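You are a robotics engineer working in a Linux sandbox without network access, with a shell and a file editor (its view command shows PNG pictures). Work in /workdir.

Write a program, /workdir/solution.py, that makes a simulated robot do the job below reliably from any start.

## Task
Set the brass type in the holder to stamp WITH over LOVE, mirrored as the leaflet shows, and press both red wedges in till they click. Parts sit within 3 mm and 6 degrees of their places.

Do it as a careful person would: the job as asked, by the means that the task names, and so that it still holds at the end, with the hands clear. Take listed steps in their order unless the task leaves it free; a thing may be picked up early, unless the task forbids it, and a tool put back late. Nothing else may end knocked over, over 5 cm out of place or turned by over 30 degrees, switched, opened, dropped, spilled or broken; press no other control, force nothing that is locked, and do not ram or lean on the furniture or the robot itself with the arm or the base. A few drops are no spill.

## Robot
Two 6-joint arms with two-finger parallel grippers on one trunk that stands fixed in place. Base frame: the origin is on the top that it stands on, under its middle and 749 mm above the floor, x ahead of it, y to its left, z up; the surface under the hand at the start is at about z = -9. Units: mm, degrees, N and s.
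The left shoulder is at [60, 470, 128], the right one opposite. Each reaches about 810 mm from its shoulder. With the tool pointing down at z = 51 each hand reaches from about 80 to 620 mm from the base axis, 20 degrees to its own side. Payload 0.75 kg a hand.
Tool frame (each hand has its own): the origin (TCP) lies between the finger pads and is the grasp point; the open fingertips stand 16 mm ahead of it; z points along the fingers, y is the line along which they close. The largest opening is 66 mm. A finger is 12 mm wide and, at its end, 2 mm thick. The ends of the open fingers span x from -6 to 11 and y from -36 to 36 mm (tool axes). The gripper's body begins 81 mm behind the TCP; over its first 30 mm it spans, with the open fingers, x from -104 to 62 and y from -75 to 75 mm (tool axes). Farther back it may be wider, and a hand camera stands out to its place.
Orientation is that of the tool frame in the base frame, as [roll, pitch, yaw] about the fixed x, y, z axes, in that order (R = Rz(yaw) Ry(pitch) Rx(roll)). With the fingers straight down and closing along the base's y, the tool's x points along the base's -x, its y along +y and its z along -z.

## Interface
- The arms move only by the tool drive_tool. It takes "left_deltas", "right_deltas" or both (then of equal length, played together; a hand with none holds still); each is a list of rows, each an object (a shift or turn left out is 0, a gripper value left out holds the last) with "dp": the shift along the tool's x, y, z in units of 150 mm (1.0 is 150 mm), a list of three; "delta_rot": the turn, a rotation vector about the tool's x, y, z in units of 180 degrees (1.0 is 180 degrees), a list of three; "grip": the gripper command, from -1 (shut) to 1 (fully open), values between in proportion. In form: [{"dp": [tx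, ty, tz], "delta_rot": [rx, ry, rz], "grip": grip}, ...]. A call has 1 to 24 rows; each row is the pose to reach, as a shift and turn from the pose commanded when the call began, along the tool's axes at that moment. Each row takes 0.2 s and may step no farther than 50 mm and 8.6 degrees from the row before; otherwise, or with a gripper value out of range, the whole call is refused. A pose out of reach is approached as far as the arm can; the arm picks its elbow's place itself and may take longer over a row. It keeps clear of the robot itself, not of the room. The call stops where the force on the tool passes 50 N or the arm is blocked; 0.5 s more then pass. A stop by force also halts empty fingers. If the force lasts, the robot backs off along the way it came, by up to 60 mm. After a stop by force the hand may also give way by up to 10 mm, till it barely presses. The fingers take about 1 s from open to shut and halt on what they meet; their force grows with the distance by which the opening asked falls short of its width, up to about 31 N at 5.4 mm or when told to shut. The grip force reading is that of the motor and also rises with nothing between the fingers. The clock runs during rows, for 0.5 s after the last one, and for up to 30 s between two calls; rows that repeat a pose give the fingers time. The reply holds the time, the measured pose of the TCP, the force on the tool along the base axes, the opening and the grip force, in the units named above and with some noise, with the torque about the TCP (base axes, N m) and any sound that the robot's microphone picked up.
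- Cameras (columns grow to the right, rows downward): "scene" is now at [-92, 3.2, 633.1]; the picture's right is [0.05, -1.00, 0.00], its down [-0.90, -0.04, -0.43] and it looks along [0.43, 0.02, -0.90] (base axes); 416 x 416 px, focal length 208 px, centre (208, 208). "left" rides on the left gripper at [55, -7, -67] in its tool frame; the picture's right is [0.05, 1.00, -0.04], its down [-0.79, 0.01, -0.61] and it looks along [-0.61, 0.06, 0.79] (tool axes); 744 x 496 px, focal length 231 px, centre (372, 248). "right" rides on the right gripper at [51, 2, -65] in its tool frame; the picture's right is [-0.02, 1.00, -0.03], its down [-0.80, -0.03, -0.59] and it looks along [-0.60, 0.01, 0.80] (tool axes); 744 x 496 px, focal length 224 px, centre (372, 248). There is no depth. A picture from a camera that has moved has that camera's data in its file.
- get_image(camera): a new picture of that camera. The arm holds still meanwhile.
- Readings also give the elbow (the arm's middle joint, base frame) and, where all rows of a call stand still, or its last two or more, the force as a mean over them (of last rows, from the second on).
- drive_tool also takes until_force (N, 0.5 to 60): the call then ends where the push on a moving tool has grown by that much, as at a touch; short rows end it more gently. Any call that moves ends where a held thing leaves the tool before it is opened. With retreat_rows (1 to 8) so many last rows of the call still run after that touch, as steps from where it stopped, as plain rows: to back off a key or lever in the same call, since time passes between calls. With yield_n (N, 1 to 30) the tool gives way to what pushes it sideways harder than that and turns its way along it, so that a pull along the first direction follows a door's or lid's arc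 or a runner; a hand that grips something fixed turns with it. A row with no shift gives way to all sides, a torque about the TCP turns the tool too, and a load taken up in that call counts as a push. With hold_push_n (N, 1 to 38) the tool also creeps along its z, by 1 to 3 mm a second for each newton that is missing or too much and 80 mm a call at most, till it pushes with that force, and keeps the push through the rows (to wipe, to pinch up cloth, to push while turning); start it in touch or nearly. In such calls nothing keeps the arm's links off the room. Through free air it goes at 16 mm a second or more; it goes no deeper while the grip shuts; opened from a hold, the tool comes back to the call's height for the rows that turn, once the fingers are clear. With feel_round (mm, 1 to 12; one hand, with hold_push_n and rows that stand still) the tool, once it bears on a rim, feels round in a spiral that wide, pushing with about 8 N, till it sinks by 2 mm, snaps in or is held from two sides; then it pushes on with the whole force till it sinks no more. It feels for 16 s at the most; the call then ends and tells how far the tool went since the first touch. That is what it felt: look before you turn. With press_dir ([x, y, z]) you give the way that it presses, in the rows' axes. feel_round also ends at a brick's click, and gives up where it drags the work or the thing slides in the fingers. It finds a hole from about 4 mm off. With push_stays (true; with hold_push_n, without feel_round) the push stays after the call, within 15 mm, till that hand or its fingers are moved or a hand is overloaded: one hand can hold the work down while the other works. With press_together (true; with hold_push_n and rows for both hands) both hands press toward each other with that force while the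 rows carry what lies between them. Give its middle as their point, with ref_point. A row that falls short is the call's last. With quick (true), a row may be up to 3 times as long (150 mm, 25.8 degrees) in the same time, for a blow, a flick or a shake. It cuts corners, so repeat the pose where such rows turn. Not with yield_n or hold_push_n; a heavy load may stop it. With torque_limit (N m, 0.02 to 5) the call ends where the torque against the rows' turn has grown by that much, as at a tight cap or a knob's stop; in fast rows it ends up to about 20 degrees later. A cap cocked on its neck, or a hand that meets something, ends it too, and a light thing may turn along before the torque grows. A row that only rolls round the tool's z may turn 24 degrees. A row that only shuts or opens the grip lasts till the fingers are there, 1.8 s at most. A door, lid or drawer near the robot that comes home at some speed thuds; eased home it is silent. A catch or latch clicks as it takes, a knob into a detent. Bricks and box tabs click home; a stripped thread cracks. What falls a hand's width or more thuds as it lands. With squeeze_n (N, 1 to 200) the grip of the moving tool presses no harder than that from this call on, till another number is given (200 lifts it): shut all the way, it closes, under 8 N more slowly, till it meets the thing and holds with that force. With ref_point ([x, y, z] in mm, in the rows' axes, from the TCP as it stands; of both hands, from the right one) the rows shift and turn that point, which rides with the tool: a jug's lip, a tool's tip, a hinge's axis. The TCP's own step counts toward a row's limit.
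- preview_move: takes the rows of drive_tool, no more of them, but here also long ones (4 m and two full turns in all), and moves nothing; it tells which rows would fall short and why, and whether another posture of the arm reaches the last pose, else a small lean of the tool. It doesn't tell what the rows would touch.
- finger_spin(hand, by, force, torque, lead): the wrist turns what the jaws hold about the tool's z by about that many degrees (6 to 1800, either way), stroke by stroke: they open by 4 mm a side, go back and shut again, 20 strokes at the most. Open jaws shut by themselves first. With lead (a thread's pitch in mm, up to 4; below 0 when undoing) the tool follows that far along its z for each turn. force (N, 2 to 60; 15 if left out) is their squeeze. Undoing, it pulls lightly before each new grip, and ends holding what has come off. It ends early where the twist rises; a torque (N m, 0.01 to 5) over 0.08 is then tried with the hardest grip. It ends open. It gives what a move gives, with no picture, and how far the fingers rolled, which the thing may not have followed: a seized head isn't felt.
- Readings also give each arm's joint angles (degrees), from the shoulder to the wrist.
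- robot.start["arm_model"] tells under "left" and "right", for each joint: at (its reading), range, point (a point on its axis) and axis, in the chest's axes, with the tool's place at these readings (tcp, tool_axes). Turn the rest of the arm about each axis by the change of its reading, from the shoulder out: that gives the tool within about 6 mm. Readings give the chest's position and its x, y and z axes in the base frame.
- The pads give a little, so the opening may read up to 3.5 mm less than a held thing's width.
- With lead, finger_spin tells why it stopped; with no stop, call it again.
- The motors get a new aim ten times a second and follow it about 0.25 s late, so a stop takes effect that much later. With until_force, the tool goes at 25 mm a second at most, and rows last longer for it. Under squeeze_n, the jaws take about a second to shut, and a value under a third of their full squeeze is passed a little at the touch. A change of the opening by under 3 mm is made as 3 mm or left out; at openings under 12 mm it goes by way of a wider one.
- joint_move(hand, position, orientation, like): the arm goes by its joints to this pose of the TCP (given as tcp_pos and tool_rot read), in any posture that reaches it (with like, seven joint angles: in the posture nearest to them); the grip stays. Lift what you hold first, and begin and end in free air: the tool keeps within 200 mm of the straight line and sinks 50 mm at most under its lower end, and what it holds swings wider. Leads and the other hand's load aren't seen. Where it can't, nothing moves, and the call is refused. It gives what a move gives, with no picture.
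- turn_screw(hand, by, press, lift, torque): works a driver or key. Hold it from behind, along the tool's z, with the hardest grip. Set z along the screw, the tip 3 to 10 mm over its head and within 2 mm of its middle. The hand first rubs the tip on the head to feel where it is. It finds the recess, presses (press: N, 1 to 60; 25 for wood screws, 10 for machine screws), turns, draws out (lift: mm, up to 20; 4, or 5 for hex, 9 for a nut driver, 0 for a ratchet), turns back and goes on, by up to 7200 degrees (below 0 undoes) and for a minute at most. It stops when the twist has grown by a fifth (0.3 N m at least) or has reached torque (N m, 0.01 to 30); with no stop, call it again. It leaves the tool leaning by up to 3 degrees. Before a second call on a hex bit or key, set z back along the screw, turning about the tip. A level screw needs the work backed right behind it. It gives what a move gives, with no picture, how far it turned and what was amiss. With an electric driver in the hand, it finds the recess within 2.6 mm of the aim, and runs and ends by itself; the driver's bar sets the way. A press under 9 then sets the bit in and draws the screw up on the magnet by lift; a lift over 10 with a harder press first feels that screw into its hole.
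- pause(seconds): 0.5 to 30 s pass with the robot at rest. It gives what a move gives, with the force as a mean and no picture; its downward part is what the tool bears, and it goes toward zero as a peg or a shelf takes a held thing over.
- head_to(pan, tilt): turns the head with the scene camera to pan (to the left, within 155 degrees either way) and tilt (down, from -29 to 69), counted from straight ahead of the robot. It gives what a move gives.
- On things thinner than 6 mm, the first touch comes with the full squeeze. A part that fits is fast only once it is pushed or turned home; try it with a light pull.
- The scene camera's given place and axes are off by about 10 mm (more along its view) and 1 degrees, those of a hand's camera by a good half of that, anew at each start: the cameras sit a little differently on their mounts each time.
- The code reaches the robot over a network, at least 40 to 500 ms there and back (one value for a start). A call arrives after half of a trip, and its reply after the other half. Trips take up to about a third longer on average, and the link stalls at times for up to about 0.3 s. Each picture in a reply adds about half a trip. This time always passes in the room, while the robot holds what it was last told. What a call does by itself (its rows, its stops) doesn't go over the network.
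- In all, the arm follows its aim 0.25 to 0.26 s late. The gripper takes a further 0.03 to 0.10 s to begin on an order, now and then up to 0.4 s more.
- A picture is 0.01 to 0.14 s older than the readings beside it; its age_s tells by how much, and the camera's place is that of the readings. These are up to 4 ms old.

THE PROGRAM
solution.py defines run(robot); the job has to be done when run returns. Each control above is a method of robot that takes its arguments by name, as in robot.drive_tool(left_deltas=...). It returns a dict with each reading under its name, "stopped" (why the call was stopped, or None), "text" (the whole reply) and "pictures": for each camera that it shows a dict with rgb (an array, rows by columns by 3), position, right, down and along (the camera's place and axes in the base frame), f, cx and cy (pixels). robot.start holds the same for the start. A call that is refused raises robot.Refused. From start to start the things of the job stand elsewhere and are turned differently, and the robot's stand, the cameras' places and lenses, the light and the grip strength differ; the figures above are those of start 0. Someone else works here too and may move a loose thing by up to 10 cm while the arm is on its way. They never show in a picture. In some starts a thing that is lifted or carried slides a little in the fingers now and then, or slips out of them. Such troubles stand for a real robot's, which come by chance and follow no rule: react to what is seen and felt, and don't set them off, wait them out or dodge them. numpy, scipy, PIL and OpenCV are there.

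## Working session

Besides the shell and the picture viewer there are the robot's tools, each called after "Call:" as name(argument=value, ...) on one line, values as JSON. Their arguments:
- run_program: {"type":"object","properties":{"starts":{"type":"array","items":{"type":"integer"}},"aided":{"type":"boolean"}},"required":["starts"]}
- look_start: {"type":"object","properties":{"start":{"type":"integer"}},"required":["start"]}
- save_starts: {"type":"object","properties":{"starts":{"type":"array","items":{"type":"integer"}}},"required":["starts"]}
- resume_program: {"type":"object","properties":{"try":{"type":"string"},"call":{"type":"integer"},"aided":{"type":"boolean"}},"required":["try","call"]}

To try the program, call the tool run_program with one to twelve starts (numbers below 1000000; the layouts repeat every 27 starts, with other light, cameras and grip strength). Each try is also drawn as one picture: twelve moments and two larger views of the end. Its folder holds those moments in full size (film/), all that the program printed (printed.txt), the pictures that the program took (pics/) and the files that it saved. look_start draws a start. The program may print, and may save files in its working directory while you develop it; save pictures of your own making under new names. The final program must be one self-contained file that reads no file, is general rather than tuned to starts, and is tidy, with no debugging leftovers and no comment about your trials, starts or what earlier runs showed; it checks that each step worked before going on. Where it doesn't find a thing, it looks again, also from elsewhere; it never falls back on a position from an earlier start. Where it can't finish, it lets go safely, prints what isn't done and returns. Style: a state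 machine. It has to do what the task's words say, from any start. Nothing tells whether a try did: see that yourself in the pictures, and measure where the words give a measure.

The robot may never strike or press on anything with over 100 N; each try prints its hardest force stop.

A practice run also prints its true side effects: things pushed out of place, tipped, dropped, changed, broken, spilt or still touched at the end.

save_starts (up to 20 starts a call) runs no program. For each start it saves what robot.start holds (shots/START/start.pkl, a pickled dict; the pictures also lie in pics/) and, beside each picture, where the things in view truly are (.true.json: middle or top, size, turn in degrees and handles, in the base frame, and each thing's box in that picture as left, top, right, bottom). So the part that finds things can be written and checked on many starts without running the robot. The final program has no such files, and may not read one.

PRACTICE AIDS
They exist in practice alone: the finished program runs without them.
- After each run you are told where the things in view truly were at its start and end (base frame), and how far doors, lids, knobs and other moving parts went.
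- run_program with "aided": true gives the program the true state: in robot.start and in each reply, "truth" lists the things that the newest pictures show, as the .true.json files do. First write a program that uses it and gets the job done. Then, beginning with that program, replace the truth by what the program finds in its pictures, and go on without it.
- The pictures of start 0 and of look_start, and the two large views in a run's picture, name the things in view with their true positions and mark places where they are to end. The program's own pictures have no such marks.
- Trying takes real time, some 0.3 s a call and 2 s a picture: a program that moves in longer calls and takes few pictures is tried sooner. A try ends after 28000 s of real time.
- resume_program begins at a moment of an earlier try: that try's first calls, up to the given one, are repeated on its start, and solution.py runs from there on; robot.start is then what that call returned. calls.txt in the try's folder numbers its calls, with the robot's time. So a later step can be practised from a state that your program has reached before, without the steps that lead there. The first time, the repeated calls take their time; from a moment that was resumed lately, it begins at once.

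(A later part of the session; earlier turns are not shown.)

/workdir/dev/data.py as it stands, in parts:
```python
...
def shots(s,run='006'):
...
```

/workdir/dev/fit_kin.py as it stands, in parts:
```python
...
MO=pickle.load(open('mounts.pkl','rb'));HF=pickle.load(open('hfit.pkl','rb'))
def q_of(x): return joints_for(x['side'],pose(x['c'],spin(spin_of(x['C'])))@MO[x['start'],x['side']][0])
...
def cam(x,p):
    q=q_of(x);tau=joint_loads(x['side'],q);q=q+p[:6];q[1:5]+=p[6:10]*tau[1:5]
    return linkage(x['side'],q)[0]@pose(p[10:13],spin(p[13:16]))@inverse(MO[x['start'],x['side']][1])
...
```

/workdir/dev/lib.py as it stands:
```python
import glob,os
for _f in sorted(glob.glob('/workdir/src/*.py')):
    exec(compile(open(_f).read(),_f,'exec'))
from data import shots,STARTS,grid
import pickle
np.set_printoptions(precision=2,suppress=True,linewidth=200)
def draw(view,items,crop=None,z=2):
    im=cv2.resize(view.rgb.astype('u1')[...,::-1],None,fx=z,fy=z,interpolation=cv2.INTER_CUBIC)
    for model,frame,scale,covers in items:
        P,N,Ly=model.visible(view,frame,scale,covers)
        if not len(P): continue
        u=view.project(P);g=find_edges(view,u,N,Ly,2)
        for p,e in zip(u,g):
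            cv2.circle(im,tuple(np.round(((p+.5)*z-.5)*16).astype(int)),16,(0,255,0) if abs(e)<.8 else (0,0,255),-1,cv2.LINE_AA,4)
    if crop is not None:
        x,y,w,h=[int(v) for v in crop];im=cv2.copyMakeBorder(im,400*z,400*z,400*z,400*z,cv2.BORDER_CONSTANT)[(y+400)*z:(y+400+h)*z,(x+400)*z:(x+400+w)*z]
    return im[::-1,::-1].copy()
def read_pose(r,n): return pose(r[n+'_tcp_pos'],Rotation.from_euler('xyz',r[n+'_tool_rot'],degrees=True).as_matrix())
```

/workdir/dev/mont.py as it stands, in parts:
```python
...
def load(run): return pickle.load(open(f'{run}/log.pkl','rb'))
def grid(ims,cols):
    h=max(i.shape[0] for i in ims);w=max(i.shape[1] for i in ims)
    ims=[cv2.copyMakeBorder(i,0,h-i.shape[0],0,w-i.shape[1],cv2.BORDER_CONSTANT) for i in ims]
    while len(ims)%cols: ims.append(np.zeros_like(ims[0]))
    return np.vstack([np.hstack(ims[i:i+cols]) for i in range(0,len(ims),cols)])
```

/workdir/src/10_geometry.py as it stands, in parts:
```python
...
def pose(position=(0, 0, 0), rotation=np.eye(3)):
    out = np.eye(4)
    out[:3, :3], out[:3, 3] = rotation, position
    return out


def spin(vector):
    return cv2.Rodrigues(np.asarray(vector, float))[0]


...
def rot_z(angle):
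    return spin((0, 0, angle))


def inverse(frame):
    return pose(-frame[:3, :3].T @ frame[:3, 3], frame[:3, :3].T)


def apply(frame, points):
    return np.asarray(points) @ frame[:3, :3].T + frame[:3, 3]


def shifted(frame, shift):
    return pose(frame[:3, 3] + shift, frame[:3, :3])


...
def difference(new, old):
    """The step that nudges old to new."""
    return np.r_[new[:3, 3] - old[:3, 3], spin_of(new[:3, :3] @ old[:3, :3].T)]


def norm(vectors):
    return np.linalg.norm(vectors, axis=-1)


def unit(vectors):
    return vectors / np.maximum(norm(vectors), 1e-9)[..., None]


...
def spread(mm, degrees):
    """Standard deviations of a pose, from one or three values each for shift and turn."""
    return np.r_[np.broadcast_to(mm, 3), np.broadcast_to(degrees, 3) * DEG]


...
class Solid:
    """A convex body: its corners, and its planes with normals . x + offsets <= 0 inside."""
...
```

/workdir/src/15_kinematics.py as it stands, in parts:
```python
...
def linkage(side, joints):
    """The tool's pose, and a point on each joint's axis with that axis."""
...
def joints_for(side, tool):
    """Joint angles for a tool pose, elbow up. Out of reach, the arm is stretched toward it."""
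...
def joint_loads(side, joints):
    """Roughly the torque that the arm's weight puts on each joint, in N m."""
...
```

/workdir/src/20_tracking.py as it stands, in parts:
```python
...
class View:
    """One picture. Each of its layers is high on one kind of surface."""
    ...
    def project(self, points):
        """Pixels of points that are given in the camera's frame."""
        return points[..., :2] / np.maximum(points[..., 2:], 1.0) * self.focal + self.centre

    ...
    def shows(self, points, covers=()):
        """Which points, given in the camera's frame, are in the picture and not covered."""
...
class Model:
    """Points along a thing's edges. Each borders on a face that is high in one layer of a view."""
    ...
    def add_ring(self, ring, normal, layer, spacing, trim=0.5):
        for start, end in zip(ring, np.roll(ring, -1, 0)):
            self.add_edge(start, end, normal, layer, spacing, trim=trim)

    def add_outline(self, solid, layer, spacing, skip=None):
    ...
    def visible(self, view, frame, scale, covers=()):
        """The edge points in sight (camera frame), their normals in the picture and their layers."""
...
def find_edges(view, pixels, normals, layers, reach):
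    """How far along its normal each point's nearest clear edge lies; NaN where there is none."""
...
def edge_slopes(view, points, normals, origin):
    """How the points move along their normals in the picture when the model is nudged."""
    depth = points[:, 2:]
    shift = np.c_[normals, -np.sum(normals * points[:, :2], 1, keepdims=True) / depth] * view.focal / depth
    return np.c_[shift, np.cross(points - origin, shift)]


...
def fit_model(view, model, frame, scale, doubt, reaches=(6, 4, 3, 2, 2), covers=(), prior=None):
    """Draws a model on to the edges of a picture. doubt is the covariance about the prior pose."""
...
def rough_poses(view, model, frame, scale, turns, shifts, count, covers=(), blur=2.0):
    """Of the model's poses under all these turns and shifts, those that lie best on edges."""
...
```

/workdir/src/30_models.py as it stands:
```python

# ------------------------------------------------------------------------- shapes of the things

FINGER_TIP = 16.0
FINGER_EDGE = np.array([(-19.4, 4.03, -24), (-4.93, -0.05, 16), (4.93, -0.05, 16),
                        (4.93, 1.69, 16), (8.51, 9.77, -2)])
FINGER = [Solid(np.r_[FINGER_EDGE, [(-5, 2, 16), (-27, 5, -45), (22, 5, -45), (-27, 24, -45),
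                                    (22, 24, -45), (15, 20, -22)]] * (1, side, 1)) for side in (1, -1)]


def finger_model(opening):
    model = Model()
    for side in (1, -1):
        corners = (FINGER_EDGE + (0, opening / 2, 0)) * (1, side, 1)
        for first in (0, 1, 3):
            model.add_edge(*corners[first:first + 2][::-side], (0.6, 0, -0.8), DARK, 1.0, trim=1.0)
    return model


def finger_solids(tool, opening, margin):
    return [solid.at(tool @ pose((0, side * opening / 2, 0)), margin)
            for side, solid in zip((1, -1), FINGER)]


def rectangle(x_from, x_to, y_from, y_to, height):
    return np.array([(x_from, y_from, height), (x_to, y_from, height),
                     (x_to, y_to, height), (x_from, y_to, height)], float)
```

```bash
cd /workdir && cat >> src/30_models.py <<'E'


CHANNEL_LENGTH, CHANNEL_WIDTH, CHANNEL_DEPTH, LINE_OFFSET = 102.4, 25.8, 10.0, 24.0
HOLDER_FLOOR, TRAY_FLOOR = 11.5, 5.0


@lru_cache(None)
def holder_model():
    """The holder's frame lies in the channels' floor, x along the lines and y up the letters."""
    end, half, top, lead_in = CHANNEL_LENGTH / 2, CHANNEL_WIDTH / 2, CHANNEL_DEPTH, 1.5

    def wall(xs, ys, top_xs, top_ys):
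        return Solid(np.r_[box(xs, ys, (0, top - 3)), box(top_xs, top_ys, (top,))])

    def add_rectangle(corners, layer, spacing=4.0):
        model.add_ring(corners, UP, layer, spacing, trim=1.5)

    along, inner, outer = (-end - lead_in, end + lead_in), LINE_OFFSET - half, LINE_OFFSET + half
    model = Model([wall(along, (-inner, inner), along, (lead_in - inner, inner - lead_in)),
                   Solid(box((-84.5, 84.5), (-55.5, 55.5), (-10, -1)))])
    for side in (1, -1):
        model.solids += [wall(along, (side * outer, side * 50), along, (side * (outer + lead_in), side * 50)),
                         wall((side * end, side * 80), (-50, 50), (side * along[1], side * 80), (-50, 50))]
        low, high = side * LINE_OFFSET - half, side * LINE_OFFSET + half
        add_rectangle(rectangle(-end, end, low, high, 0), BRIGHT, 3.0)
        add_rectangle(rectangle(*along, low - lead_in, high + lead_in, top)[::-1], BRIGHT, 3.0)
        add_rectangle(rectangle(*sorted((side * 80, side * 106.6)), -11.55, 11.55, -8.3), METAL)
    add_rectangle(rectangle(-80.15, 80.15, -50.08, 50.08, top), BRIGHT, 5.0)
    add_rectangle(rectangle(-84.5, 84.5, -55.5, 55.5, -1), METAL, 5.5)
    return model


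def both_halves(right):
    right = np.array(right, float)
    return np.r_[right, (right[::-1] * (-1, 1))[right[::-1, 0] > 0]]


def with_foot(head, flip=(1, -1), order=-1):
    return np.r_[head, np.array(head)[::order] * flip]


def oval(half_width, half_height):
    angles = np.arange(0, 360, 15) * DEG
    return np.c_[half_width * np.cos(angles), half_height * np.sin(angles)]


WEDGE = "wedge"
BODY_DEPTH, BODY_HEIGHT, TYPE_HEIGHT, NOSE_WIDTH, NOSE_LENGTH = 25.0, 21.5, 23.4, 8.0, 8.0
WIDTHS = dict(W=30, I=12, T=20, H=23, L=19, O=22.6, V=25.8, E=17.6, N=21.5, A=27.2, F=16.4, wedge=16)
GLYPHS = dict(
    W=[both_halves([(0, 4.2), (3.7, -9.6), (7.3, -9.6), (11.1, 7.3), (13.6, 7.3), (13.6, 9.6), (6.2, 9.6),
                    (6.2, 7.3), (7.75, 7.3), (5.25, -3.2), (1.75, 9.6)])],
    I=[both_halves(with_foot([(4.55, -9.6), (4.55, -7.3), (2.1, -7.3)]))],
    T=[both_halves([(3.7, -9.6), (3.7, -7.3), (2.05, -7.3), (2.05, 6.75), (6.25, 6.75), (6.25, 3.4),
                    (8.45, 3.4), (8.45, 9.6)])],
    H=[both_halves(with_foot([(4.3, -1.45), (4.3, -7.3), (2.65, -7.3), (2.65, -9.6), (10.15, -9.6),
                              (10.15, -7.3), (8.45, -7.3)]))],
    L=[np.array([(-7.85, -9.6), (7.85, -9.6), (7.85, -7.3), (6.3, -7.3), (6.3, 7.3), (7.85, 7.3), (7.85, 9.6),
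                 (0.55, 9.6), (0.55, 7.3), (2.2, 7.3), (2.2, -6.75), (-5.65, -6.75), (-5.65, -3.4),
                 (-7.85, -3.4)])],
    O=[oval(9.85, 9.7), oval(5.75, 6.75)[::-1]],
    V=[both_halves([(1.8, -9.6), (8.4, 7.3), (11.35, 7.3), (11.35, 9.6), (3.85, 9.6), (3.85, 7.3), (4.9, 7.3),
                    (0, -4.7)])],
    E=[with_foot([(5.6, 7.3), (7.3, 7.3), (7.3, 9.6), (-7.3, 9.6), (-7.3, 3.8), (-5.05, 3.8), (-5.05, 6.75),
                  (1.55, 6.75), (1.55, 1.35), (-3.45, 1.35)])],
    N=[with_foot([(3.4, 3.0), (3.4, -7.3), (1.7, -7.3), (1.7, -9.6), (9.25, -9.6), (9.25, -7.3), (7.5, -7.3),
                  (7.5, 7.3), (9.25, 7.3), (9.25, 9.6), (1.7, 9.6), (1.7, 7.3), (2.4, 7.3)], (-1, -1), 1)],
    A=[both_halves([(4.7, -4.6), (5.8, -7.3), (4.65, -7.3), (4.65, -9.6), (12.1, -9.6), (12.1, -7.3),
                    (9.2, -7.3), (1.8, 9.6)]), both_halves([(0, 5.4), (3.4, -2.2)])],
    F=[np.array([(-0.8, -9.6), (6.7, -9.6), (6.7, -7.3), (4.95, -7.3), (4.95, 7.3), (6.7, 7.3), (6.7, 9.6),
                 (-6.7, 9.6), (-6.7, 3.8), (-4.45, 3.8), (-4.45, 6.75), (0.85, 6.75), (0.85, 1.35),
                 (-2.6, 1.35), (-2.6, -1.35), (0.85, -1.35), (0.85, -7.3), (-0.8, -7.3)])])


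@lru_cache(None)
def body_of(name):
    """A part's frame lies in the middle of its foot, x along the line and y up the letter."""
    xs, ys = np.array([-0.5, 0.5]) * WIDTHS[name], np.array([-0.5, 0.5]) * BODY_DEPTH
    if name == WEDGE:
        return Solid(np.r_[box(xs, ys, (NOSE_LENGTH, BODY_HEIGHT)), box((-NOSE_WIDTH / 2, NOSE_WIDTH / 2), ys, (0,))])
    return Solid(box(xs, ys, (0, BODY_HEIGHT)))


@lru_cache(None)
def part_model(name):
    model = Model([body_of(name)])
    if name == WEDGE:
        model.add_outline(body_of(name), RED, 1.0)
        return model
    model.add_outline(body_of(name), BRASS, 1.5, skip=UP)
    x, y = WIDTHS[name] / 2 - 0.6, BODY_DEPTH / 2 - 0.6
    model.add_ring(rectangle(-x, x, -y, y, BODY_HEIGHT), UP, DARK, 1.5)
    for ring in GLYPHS[name]:
        model.add_ring(np.c_[ring, np.full(len(ring), TYPE_HEIGHT)], UP, BRIGHT, 1.2, trim=0.3)
    return model
E
cd dev && cat > fit_parts.py <<'E'
from fit_kin import *
K=pickle.load(open('kin.pkl','rb'))
SC=dict(zip(range(27),[1.036,1.045,0.977,1.007,1.003,1.068,0.943,1.071,1.038,0.933,1.012,1.056,0.967,1.064,1.003,0.943,1.038,1.068,1.038,0.985,1.045,1.03,0.99,0.929,1.036,0.951,0.97]))
def camof(x):
    z=K[x['start']];return cam(x,z[5:5+NP] if x['side']=='left' else z[5+NP:])
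if __name__=='__main__':
  ims={};out=[]
  for s in STARTS:
    S,T=shots(s);sc=SC[s]
    for i,x in enumerate(S):
        if x['tag']=='holder': continue
        v=View(x['pic']);v.pose=camof(x);v.covers=finger_solids(MO[s,x['side']][1],x['opening'],1.5);R=v.pose[:3,:3]
        for t in T:
            if not ('letter' in t['name'] and t['name'][7] in 'withlove' or 'wedge' in t['name'] and t['tilt']==0): continue
            n=WEDGE if 'wedge' in t['name'] else t['name'][7].upper()
            c=np.array(t['centre'],float);c[2]=(t['foot_top_z'][0]+t['foot_top_z'][1]+c[2])/3-(BODY_HEIGHT if n==WEDGE else TYPE_HEIGHT)*sc/2
            W=pose(c,rot_z(t['yaw']*DEG));fr=inverse(v.pose)@W;M=part_model(n)
            if not v.shows(apply(fr,box((-20,20),(-18,18),(0,24)))).all(): continue
            cs=rough_poses(v,M,fr,sc,[R.T@UP*a*DEG for a in (-4,0,4)],box(*[np.arange(-12,12.1,1)]*2,(-5,0,5))@R,2,blur=1.2)
            D=np.diag(spread(5,(1,1,4))**2);B=np.kron(np.eye(2),R.T)
            f=max((fit_model(v,M,f,sc,B@D@B.T,(3,2,2,1.5,1.5)) for f in cs),key=lambda f:f.support)
            out.append((s,i,n,W,f.frame,f.support,f.information))
            if t['name']==x['tag']:
                u=v.project(apply(f.frame,(0,0,12)));ims.setdefault(n,[]).append(draw(v,[(M,f.frame,sc,())],(u[0]-45,u[1]-45,90,90),3))
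  pickle.dump(out,open('pfit.pkl','wb'))
  for n in ims: print(n,len([o for o in out if o[2]==n]),np.percentile([o[5] for o in out if o[2]==n],[0,5,50,100]))
  cv2.imwrite('../v/a.png',grid([ims[k][i] for i in (0,3) for k in ims],6))
E
time python3 fit_parts.py
```

```text
W 34 [0.   0.29 0.89 0.95]
T 33 [0.   0.16 0.9  0.97]
V 33 [0.05 0.39 0.87 0.93]
wedge 25 [0.   0.38 0.95 0.99]
I 38 [0.   0.67 0.9  0.95]
H 31 [0.   0.75 0.92 0.98]
L 33 [0.16 0.23 0.87 0.98]
O 34 [0.   0.59 0.9  0.98]
E 34 [0.23 0.48 0.89 0.96]
real	0m20.018s
user	0m19.648s
sys	0m0.631s
```

View /workdir/v/a.png

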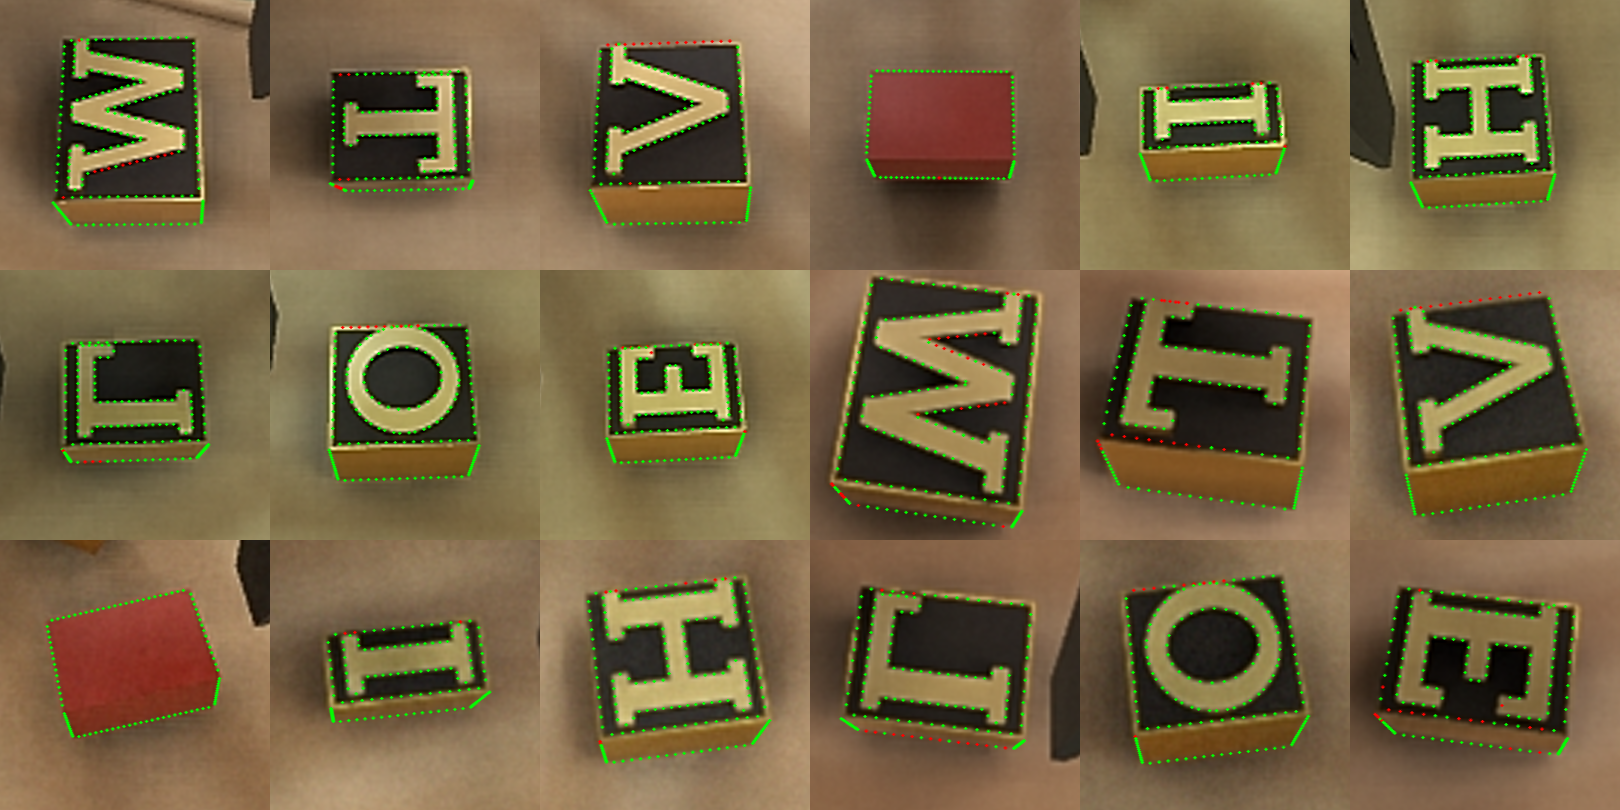

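```bash
cd /workdir/dev && cat > intr.py <<'E'
from fit_parts import *
M=holder_model()
for s in STARTS:
    S,T=shots(s);H=list(zip([x for x in S if x['tag']=='holder'],[h for h in HF if h[0]==s]))
    for side in ('left','right'):
        D=[];sup=[]
        for x,(_,sc,fr) in H:
            if x['side']!=side: continue
            v=View(x['pic']);v.covers=finger_solids(MO[s,side][1],x['opening'],1.5)
            f=fit_model(v,M,fr,sc,np.diag(spread(10,5)**2),(3,2,2));sup.append(f.support)
            P,N,Ly=M.visible(v,f.frame,sc);e=find_edges(v,v.project(P),N,Ly,1.5);ok=~np.isnan(e)
            u=P[:,:2]/P[:,2:];r2=(u**2).sum(1,keepdims=True)
            Ji=np.c_[(N*u).sum(1)*v.focal*.01,N,(N*u*r2).sum(1)*v.focal*.01,np.eye(5)[Ly][:,[0,4]]]
            D.append((edge_slopes(v,P,N,f.frame[:3,3])[ok],Ji[ok],e[ok]))
        import scipy.linalg as sl
        A=np.c_[np.vstack([d[1] for d in D]),sl.block_diag(*[d[0] for d in D])];e=np.concatenate([d[2] for d in D]);r=e
        for _ in range(5):
            w=1/(1+(r/.4)**2);z=np.linalg.lstsq(A*w[:,None]**.5,e*w**.5,rcond=None)[0];r=e-A@z
        print(s,side,round(v.focal),'df%,cx,cy,k%,bloom',z[:6],'mad',np.median(abs(r)).round(2),'sup',np.mean(sup).round(2))
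E
python3 intr.py
```

```text
0 left 231 df%,cx,cy,k%,bloom [ 0.32  0.05  0.15  0.05 -0.02  0.05] mad 0.1 sup 0.89
0 right 224 df%,cx,cy,k%,bloom [-0.19 -0.13  0.11 -0.07 -0.02 -0.09] mad 0.11 sup 0.87
4 left 212 df%,cx,cy,k%,bloom [-0.65 -0.22 -1.48  0.23 -0.13 -0.07] mad 0.12 sup 0.87
4 right 225 df%,cx,cy,k%,bloom [-0.06  0.06 -0.53  0.06 -0.08 -0.03] mad 0.11 sup 0.88
5 left 244 df%,cx,cy,k%,bloom [-0.78 -0.32 -0.73  0.08 -0.05  0.16] mad 0.13 sup 0.85
5 right 213 df%,cx,cy,k%,bloom [-0.34 -0.22 -0.78  0.07 -0.03  0.02] mad 0.09 sup 0.91
7 left 261 df%,cx,cy,k%,bloom [-0.36 -0.01 -0.79  0.01 -0.1  -0.16] mad 0.08 sup 0.89
7 right 262 df%,cx,cy,k%,bloom [-0.19  0.06 -0.93  0.06 -0.1  -0.2 ] mad 0.12 sup 0.86
9 left 210 df%,cx,cy,k%,bloom [-0.77 -0.69 -1.93 -0.02 -0.08  0.1 ] mad 0.11 sup 0.89
9 right 217 df%,cx,cy,k%,bloom [ 0.62 -0.29  0.07  0.15 -0.07 -0.  ] mad 0.09 sup 0.91
16 left 239 df%,cx,cy,k%,bloom [-0.43 -0.01 -0.6   0.07 -0.06  0.28] mad 0.11 sup 0.86
16 right 223 df%,cx,cy,k%,bloom [ 0.14 -0.45 -0.24  0.   -0.07 -0.06] mad 0.11 sup 0.86
20 left 226 df%,cx,cy,k%,bloom [-0.74  0.12 -1.26  0.17 -0.17 -0.17] mad 0.12 sup 0.87
20 right 215 df%,cx,cy,k%,bloom [-0.26  0.26 -0.73  0.1  -0.03  0.13] mad 0.11 sup 0.91
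24 left 223 df%,cx,cy,k%,bloom [ 0.2   0.14 -0.18  0.08 -0.03  0.14] mad 0.1 sup 0.9
24 right 218 df%,cx,cy,k%,bloom [ 0.31 -0.28 -0.13  0.03 -0.03  0.03] mad 0.08 sup 0.89
```

```bash
cd /workdir/dev && cat > fit_kin2.py <<'E'
from fit_parts import *
import sys
PF=pickle.load(open('pfit.pkl','rb'))
mode=sys.argv[1]
SIG=np.r_[np.full(6,3*DEG),np.array([.2,.4,1,1])*DEG,[8,1,8],np.full(3,.5*DEG),np.full(6,(.2 if 'b' in mode else 1e-4)*DEG),np.full(3,3 if 'p' in mode else 1e-3),np.full(2,(1 if 't' in mode else 1e-4)*DEG),np.full(2,3 if 'l' in mode else 1e-3)];NP=len(SIG)
def cam2(x,p):
    q=x['q']+p[:6]+p[16:22]*x['dir'];q[1:5]+=p[6:10]*x['tau'][1:5]
    t,pts,ax=linkage(x['side'],q);t=shifted(t,unit(pts[2]-pts[1])*p[27]+unit(pts[3]-pts[2])*p[28]);sh=SHOULDERS[x['side']]
    return pose(sh+p[22:25],spin((*p[25:27],0)))@shifted(t,-sh)@pose(p[10:13],spin(p[13:16]))@x['Mi']
out={}
for s in STARTS:
    S,T=shots(s);prev={}
    for x in S:
        x['q']=q_of(x);x['tau']=joint_loads(x['side'],x['q']);x['Mi']=inverse(MO[s,x['side']][1])
        e=(x['q']-joints_for(x['side'],pose(x['cp'],x['cR'])))/DEG
        x['dir']=np.sign(x['q']-prev.get(x['side'],x['q']));prev[x['side']]=x['q']
    H=list(zip([x for x in S if x['tag']=='holder'],[h for h in HF if h[0]==s]))
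    Pp=[o for o in PF if o[0]==s and o[5]>.75]
    Ls=[np.linalg.cholesky(np.linalg.inv(np.linalg.inv(o[6]+np.eye(6)*1e-6)*4+np.diag(spread(.5,.5)**2))).T for o in Pp]
    def res(z):
        P={'left':z[5:5+NP],'right':z[5+NP:]};W=pose(z[:3],rot_z(z[3]));r=[]
        for x,(_,sc,fr) in H:
            r.append(difference(cam2(x,P[x['side']])@pose(fr[:3,3]*z[4]/sc,fr[:3,:3]),W)/spread(.3,.15))
        for o,L in zip(Pp,Ls):
            x=S[o[1]];r.append(L@difference(pose(o[4][:3,3]*z[4]/SC[s],o[4][:3,:3]),inverse(cam2(x,P[x['side']]))@o[3]))
        return np.r_[np.concatenate(r),z[5:]/np.tile(SIG,2)]
    r=least_squares(res,np.r_[K[s][:5],np.zeros(2*NP)],x_scale='jac',max_nfev=8);z=r.x
    R=r.fun[:96].reshape(-1,6)*np.r_[[.3]*3,[.15]*3]
    tz=[t['foot_top_z'][0] for t in T if t['tilt']==90]
    print(s,z[:3],round(z[3]/DEG,1),'scale',round(z[4],3),SC[s],'table',tz,'rms',R.std(0),'parts',r.fun[96:-2*NP].reshape(-1,6).std(0))
    for p in (z[5:5+NP],z[5+NP:]): print('    ',(p[:6]/DEG).round(1),p[6:10]/DEG,p[10:13].round(1),(p[13:16]/DEG).round(1),p[16:22]/DEG if 'b' in mode else '',p[22:25].round(1) if 'p' in mode else '',p[25:27]/DEG if 't' in mode else '',p[27:].round(1) if 'l' in mode else '')
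    out[s]=[cam2(x,z[5:5+NP] if x['side']=='left' else z[5+NP:]) for x in S],z[4]
pickle.dump(out,open(f'cams_{mode}.pkl','wb'))
E
(python3 fit_kin2.py n > o1.txt &  python3 fit_kin2.py bptl > o2.txt; wait); cat o1.txt; echo; cat o2.txt
```

```text
0 [321.37  28.16   3.35] -89.2 scale 1.042 1.036 table [-9.0] rms [0.2  0.84 0.33 0.19 0.17 0.06] parts [0.81 0.85 0.68 0.92 0.9  0.74]
     [-0.4  0.8 -0.9  1.6  1.9  0.3] [-0.03 -0.1  -0.69  0.44] [3.2 0.3 0.8] [0.2 0.2 0. ]    
     [ 0.9  0.9 -0.6 -3.1  0.8  3.8] [-0.03 -0.02 -1.16  0.14] [ 3.   0.3 -0.6] [-0.3  0.1  0.1]    
4 [276.93  11.6    5.43] -86.7 scale 1.004 1.003 table [-8.0] rms [0.39 0.84 0.19 0.12 0.27 0.08] parts [1.07 1.66 1.   1.48 1.13 0.87]
     [ 1.4  0.3  0.4 -2.1  2.3  1.8] [-0.04 -0.34 -0.45  1.2 ] [ 3.4  0.3 -0.2] [0.1 0.3 0. ]    
     [-0.6  0.   0.9  0.9  0.   0.8] [-0.   -0.28 -1.04 -0.83] [ 2.9  0.2 -0.5] [-0.1  0.1  0. ]    
5 [286.55  25.57   4.7 ] -90.5 scale 1.065 1.068 table [-7.0] rms [0.31 0.66 0.27 0.2  0.16 0.05] parts [1.1  1.3  0.9  1.19 0.82 0.77]
     [ 2.1 -0.2 -0.2 -4.   1.1  0.2] [ 0.01 -0.02  0.79  0.49] [2.7 0.1 1.9] [0.3 0.4 0. ]    
     [-1.8 -1.9  1.2  5.5 -1.9 -0.8] [ 0.05  0.14  0.72 -0.83] [ 3.7 -0.2  0.3] [-0.2  0.3 -0. ]    
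7 [286.55   7.96   7.18] -96.3 scale 1.069 1.071 table [-5.0] rms [0.26 0.87 0.23 0.08 0.12 0.04] parts [1.01 1.03 0.73 1.44 0.88 0.8 ]
     [ 0.2  1.3 -1.3  0.7  1.8  0. ] [-0.07  0.1  -0.03 -0.16] [ 2.9  0.3 -1.1] [ 0.3  0.1 -0. ]    
     [-0.5 -0.1  0.1  0.7  0.1 -1.4] [ 0.04  0.03 -1.27 -0.09] [ 3.  -0.1 -1. ] [-0.2  0.2 -0. ]    
9 [351.27  47.1    5.13] -94.8 scale 0.933 0.933 table [-7.0] rms [0.27 0.74 0.27 0.32 0.2  0.1 ] parts [0.77 0.89 0.89 1.15 0.87 0.66]
     [ 0.9  0.3 -0.9 -1.7  0.2  1.6] [-0.06  0.36 -0.85  0.13] [ 2.5 -0.2 -1.3] [0.  0.3 0. ]    
     [-0.3 -0.3  0.4  0.9 -0.8 -2.8] [ 0.01  0.06 -0.43 -0.24] [3.3 0.  0.3] [-0.3  0.2 -0.1]    
16 [284.08  66.53   6.  ] -83.6 scale 1.037 1.038 table [-7.0] rms [0.42 1.29 0.21 0.36 0.37 0.1 ] parts [1.8  1.74 1.15 1.17 0.93 0.73]
     [-0.3 -1.   0.9 -0.7 -1.4  0.2] [ 0.02  0.08 -0.88  0.47] [ 2.1 -0.  -0.3] [0.  0.7 0. ]    
     [ 1.8  0.5  0.2 -3.2 -2.1 -4.6] [-0.03  0.03 -1.22 -1.86] [ 2.6 -0.  -1.3] [-0.1 -0.  -0.1]    
20 [337.35 -12.17   2.85] -91.3 scale 1.048 1.045 table [-9.0] rms [0.34 0.52 0.12 0.07 0.1  0.04] parts [0.87 0.79 1.02 0.93 0.71 0.86]
     [ 0.7 -0.6  0.5 -2.2 -0.5 -1.7] [ 0.02  0.02  0.08 -0.62] [ 3.3  0.2 -0.8] [ 0.2  0.1 -0. ]    
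     [-0.3  0.6 -0.2 -0.6  1.5 -0.8] [-0.02 -0.18 -1.06  0.34] [3.4 0.3 0.2] [ 0.1 -0.1 -0. ]    
24 [285.16  67.37  11.5 ] -88.5 scale 1.037 1.036 table [-3.0] rms [0.39 0.56 0.3  0.14 0.11 0.06] parts [1.14 1.48 0.72 1.17 0.87 0.74]
     [-0.9  0.2  0.3  1.4 -1.2 -1.8] [-0.03  0.04  0.68 -0.96] [ 3.5 -0.1 -2.3] [ 0.3  0.4 -0. ]    
     [ 0.4  1.8 -0.5 -2.5  1.8 -0.8] [-0.11 -0.26 -2.36 -0.29] [ 2.9  0.3 -0.9] [-0.1  0.3 -0. ]    

0 [323.51  27.23   3.79] -89.1 scale 1.041 1.036 table [-9.0] rms [0.23 0.62 0.26 0.2  0.12 0.07] parts [0.57 0.63 0.66 0.92 0.87 0.72]
     [-0.5 -0.  -0.1  1.8  1.4  0.2] [ 0.    0.05 -0.37  0.41] [3.3 0.2 1.1] [0.3 0.2 0. ] [ 0.01 -0.02 -0.07 -0.    0.01  0.05] [ 3.  -1.   0.6] [-0.18  0.16] [2.1 1.9]
     [ 0.5  0.9 -0.2 -2.8  0.8  3.3] [-0.06 -0.11 -0.5  -0.11] [2.7 0.1 0.1] [-0.2  0.2  0.1] [ 0.01 -0.01 -0.   -0.01 -0.07 -0.01] [0.1 2.6 0.8] [-0.32 -0.36] [-1.4 -0.8]
4 [275.5   11.13   5.07] -86.7 scale 1.002 1.003 table [-8.0] rms [0.24 0.66 0.1  0.05 0.08 0.04] parts [0.58 0.9  0.92 1.4  1.14 0.86]
     [ 0.7  0.1  0.2 -2.2  1.7  1.2] [-0.07 -0.12  0.24  0.31] [ 3.3 -0.  -0.5] [0.1 0.2 0. ] [-0.01 -0.   -0.01  0.01  0.01  0.02] [6.2 1.1 1. ] [0.2  0.56] [-0.3 -1.5]
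     [-0.2  1.7  0.5  1.2 -0.5  1. ] [-0.09 -0.1   0.71 -0.2 ] [ 2.6 -0.1  1.6] [-0.1  0.1  0. ] [-0.01  0.    0.01  0.09 -0.01  0.  ] [ 2.1 -1.   3.3] [ 0.44 -0.64] [ 1.  -2.1]
5 [283.15  25.59   5.  ] -90.5 scale 1.065 1.068 table [-7.0] rms [0.17 0.6  0.24 0.18 0.13 0.06] parts [0.59 0.67 0.8  1.17 0.83 0.77]
     [ 1.4 -0.1  0.1 -4.1  1.2 -0.3] [ 0.04 -0.12  0.14 -0.11] [2.7 0.1 0. ] [ 0.3  0.4 -0. ] [ 0.01 -0.02 -0.02  0.   -0.05 -0.  ] [ 1.   3.  -2.3] [-0.37 -0.38] [-0.3  0.9]
     [-1.6 -0.8  0.5  5.3 -1.3 -0.3] [ 0.01 -0.13 -0.19 -0.54] [ 3.7  0.  -1.1] [-0.2  0.2 -0. ] [ 0.01  0.01  0.01  0.05 -0.01  0.04] [-3.4 -4.  -1.8] [0.07 0.26] [-0.4 -0.3]
7 [286.58   7.77   7.83] -96.3 scale 1.073 1.071 table [-5.0] rms [0.22 0.57 0.11 0.06 0.07 0.05] parts [0.77 0.76 0.67 1.34 0.85 0.79]
     [-0.2  1.6 -0.2  0.8  1.3 -0.4] [-0.07  0.03 -0.33  0.57] [ 3.3  0.  -1. ] [ 0.4  0.2 -0. ] [ 0.01 -0.06 -0.14 -0.04  0.01  0.01] [3.3 1.2 1.8] [-0.63 -0.29] [1.3 0.9]
     [-0.3  1.   0.9  1.  -0.2 -1.4] [-0.06 -0.15 -0.32  0.61] [ 3.3 -0.  -1.2] [-0.2  0.3 -0. ] [-0.   -0.07 -0.12 -0.01  0.02  0.01] [ 2.1 -0.6  2.1] [ 0.   -0.51] [ 0.2 -1.2]
9 [350.68  46.79   4.74] -94.8 scale 0.935 0.933 table [-7.0] rms [0.22 0.53 0.16 0.32 0.17 0.09] parts [0.75 0.72 0.87 1.15 0.85 0.67]
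     [ 1.   0.2 -0.8 -1.7  0.4  1.7] [-0.03  0.1  -1.31 -0.81] [ 2.8 -0.2 -6. ] [0.  0.3 0. ] [-0.05  0.04  0.06  0.   -0.   -0.05] [-2.2 -1.2 -1.9] [0.28 0.31] [-3.3  0.5]
     [-0.4  0.9  0.2  1.2 -1.  -2.9] [-0.02  0.06 -0.22 -0.21] [ 3.4 -0.1 -0.8] [-0.3  0.2 -0.1] [ 0.   -0.01 -0.01 -0.    0.02 -0.03] [-1.4 -0.8  0.6] [ 0.38 -0.73] [-0.3  0.2]
16 [286.75  65.67   6.23] -83.8 scale 1.033 1.038 table [-7.0] rms [0.28 0.91 0.15 0.36 0.24 0.09] parts [0.89 0.84 0.83 1.09 0.91 0.73]
     [-0.1 -2.1  1.  -0.5 -1.8  0.5] [ 0.1   0.4  -0.77  0.41] [ 2.2 -0.3  1.1] [0.  0.6 0. ] [-0.02 -0.02 -0.05 -0.    0.05  0.03] [-0.1  0.9  0.2] [-0.33  0.29] [4.1 5.6]
     [ 0.8  1.2  0.4 -3.2 -1.8 -5.3] [-0.06 -0.14 -1.26 -0.12] [ 2.4 -0.3 -2.1] [-0.1 -0.  -0.1] [ 0.03 -0.1  -0.18  0.04 -0.07  0.01] [-7.3  2.9 -1.6] [ 0.02 -0.43] [ 0.5 -0.2]
20 [336.88 -12.51   3.18] -91.3 scale 1.045 1.045 table [-9.0] rms [0.19 0.4  0.16 0.07 0.1  0.05] parts [0.59 0.66 0.99 0.91 0.7  0.85]
     [ 0.6  0.1  0.2 -2.2 -0.5 -1.8] [-0.04  0.06 -0.23 -0.09] [ 3.2  0.1 -0.3] [ 0.2  0.1 -0. ] [-0.   -0.01 -0.06 -0.02  0.01  0.03] [-0.5  1.8  1. ] [0.09 0.06] [1.1 0. ]
     [ 0.1  0.5 -0.  -0.5  1.  -0.5] [-0.03  0.05  0.07 -0.28] [ 3.3  0.  -1. ] [ 0.1 -0.  -0. ] [ 0.   -0.   -0.    0.01  0.01  0.02] [4.5 0.8 0.5] [-0.01 -0.18] [-0.9 -1. ]
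24 [285.9   66.94  10.72] -88.4 scale 1.037 1.036 table [-3.0] rms [0.32 0.47 0.28 0.08 0.07 0.08] parts [0.67 0.89 0.67 1.11 0.91 0.79]
     [-0.4  0.6 -0.2  1.2 -1.1 -1.3] [-0.04  0.12  0.15 -0.19] [ 3.3 -0.1 -0.4] [ 0.2  0.4 -0. ] [-0.    0.    0.    0.01  0.01  0.02] [-3.5 -0.5  2.1] [ 0.03 -0.25] [-0.1  1. ]
     [ 0.4  0.9  0.1 -2.2  1.7 -0.9] [-0.05 -0.32  0.01  0.67] [2.9 0.2 3.4] [-0.1  0.4 -0. ] [-0.02  0.01  0.06 -0.    0.01 -0.01] [2.  1.5 3.7] [-0.24 -0.2 ] [-0.8 -0.1]
```

```bash
cd /workdir/dev && sed -i 's/^    tz=\[t/    RR.append(R);tz=[t/; s/^out={}/out={};RR=[]/' fit_kin2.py && cat >> fit_kin2.py <<'E'
RR=np.array(RR);print(np.c_[RR.mean(0),RR.std(0)]);print(RR[:,:,1].T)
E
python3 fit_kin2.py n | tail -32
```

```text
[[ 0.21  0.11 -0.02 -0.02 -0.14 -0.04  0.24  0.26  0.28  0.17  0.16  0.04]
 [ 0.31  0.54  0.01 -0.17 -0.1   0.03  0.21  0.98  0.16  0.28  0.22  0.06]
 [ 0.28 -0.06 -0.12  0.09 -0.09  0.    0.25  0.38  0.17  0.14  0.14  0.08]
 [ 0.21 -0.09 -0.04  0.15 -0.04  0.04  0.32  0.43  0.18  0.19  0.14  0.08]
 [-0.1   0.17 -0.    0.08 -0.16 -0.02  0.27  0.75  0.34  0.27  0.23  0.07]
 [ 0.07 -0.83  0.11 -0.04  0.02  0.04  0.32  1.16  0.19  0.13  0.13  0.04]
 [-0.14  0.06 -0.08  0.18 -0.05 -0.04  0.23  1.07  0.31  0.4   0.21  0.1 ]
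 [-0.24  0.02  0.02  0.08 -0.04  0.03  0.27  0.63  0.15  0.3   0.18  0.07]
 [-0.01  0.05 -0.14 -0.03 -0.05  0.01  0.2   0.29  0.38  0.09  0.14  0.08]
 [-0.03  0.13 -0.12  0.01  0.09  0.02  0.5   0.29  0.18  0.14  0.16  0.09]
 [-0.03  0.19  0.18  0.04  0.33 -0.03  0.11  0.44  0.14  0.09  0.26  0.05]
 [-0.17 -0.18  0.07  0.09  0.14 -0.03  0.43  1.08  0.1   0.17  0.17  0.05]
 [-0.22 -0.49  0.12  0.16  0.03  0.03  0.21  1.16  0.31  0.25  0.18  0.07]
 [-0.04  0.43 -0.08  0.04  0.11 -0.02  0.14  0.92  0.13  0.08  0.09  0.04]
 [-0.07 -0.12 -0.05  0.06  0.21  0.    0.24  0.33  0.21  0.13  0.16  0.03]
 [-0.02  0.08  0.14  0.05  0.06 -0.02  0.36  0.79  0.13  0.1   0.1   0.04]]
[[ 0.45  0.3  -0.26  0.17  0.02 -0.31  0.19  0.33]
 [ 0.67  0.02 -0.27  0.4  -0.05  3.02  0.28  0.26]
 [ 0.    0.2  -0.9   0.03 -0.   -0.38  0.42  0.13]
 [-0.06  0.38 -0.87  0.18  0.28 -0.74  0.05  0.02]
 [-0.05 -0.65  1.99 -0.49 -0.01  0.09  0.21  0.25]
 [-2.17  0.25 -0.03 -2.38  0.79 -1.38 -1.79  0.12]
 [ 0.62  0.24  0.36  1.09 -2.6   0.83  0.16 -0.2 ]
 [ 0.41 -0.51 -0.45  0.45  1.01 -0.99  0.53 -0.27]
 [-0.1   0.09  0.6  -0.12  0.19  0.24 -0.47 -0.02]
 [ 0.15  0.12  0.65 -0.11  0.15  0.48 -0.23 -0.2 ]
 [ 0.79  1.   -0.07 -0.31  0.09  0.11  0.2  -0.3 ]
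 [ 0.65 -2.8  -0.05 -0.06  0.2   1.08 -0.15 -0.27]
 [-2.02  1.11 -0.23 -0.02 -0.24 -2.68  0.31 -0.17]
 [ 0.42  0.09 -0.37  2.02  0.01  1.75  0.32 -0.83]
 [-0.08  0.24 -0.09 -0.66  0.2   0.14 -0.09 -0.65]
 [ 0.31 -0.08 -0.   -0.19 -0.03 -1.26  0.06  1.8 ]]
```

```bash
cd /workdir/dev && cat > hchk.py <<'E'
from fit_parts import *
M=holder_model();ims=[];out=[]
for s in STARTS:
    S,T=shots(s);H=list(zip([x for x in S if x['tag']=='holder'],[h for h in HF if h[0]==s]))
    for k,(x,(_,sc,fr)) in enumerate(H):
        v=View(x['pic']);v.covers=finger_solids(MO[s,x['side']][1],x['opening'],1.5)
        F=[fit_model(v,M,fr@pose((d,0,0)),sc,np.diag(spread(10,5)**2),(3,2,2,1.5)) for d in (0,-3,3)]
        b=max(F,key=lambda f:f.support);out.append((s,sc,b.frame))
        d=(inverse(F[0].frame)@b.frame)[:3,3]
        if norm(d)>.7:
            print(s,k,d,round(F[0].support,2),round(b.support,2))
            if len(ims)<4: ims+=[draw(v,[(M,f.frame,sc,())],(130,0,484,300),2)for f in (F[0],b)]
pickle.dump(out,open('hfit.pkl','wb'))
cv2.imwrite('../v/a.png',cv2.resize(grid(ims,2),None,fx=.85,fy=.85,interpolation=cv2.INTER_AREA))
E
python3 hchk.py
```

```text
0 5 [-2.57  0.   -0.01] 0.79 0.85
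0 12 [-2.94  0.1  -0.62] 0.7 0.89
4 11 [-4.07 -0.    0.03] 0.77 0.88
5 4 [ 3.77  0.13 -0.77] 0.62 0.9
7 5 [-2.77  0.    0.  ] 0.84 0.86
7 13 [ 2.76  0.   -0.01] 0.77 0.88
9 6 [-4.08 -0.22 -1.01] 0.63 0.88
16 1 [ 2.95 -0.01 -0.07] 0.75 0.85
16 5 [-2.16 -0.01 -0.02] 0.77 0.82
16 7 [-2.58  0.01  0.01] 0.81 0.93
16 12 [-3.8  0.   0.1] 0.75 0.9
16 13 [ 2.35  0.02 -0.04] 0.76 0.86
20 5 [-2.35  0.   -0.03] 0.8 0.83
24 15 [ 2.42  0.01 -0.02] 0.81 0.93
```

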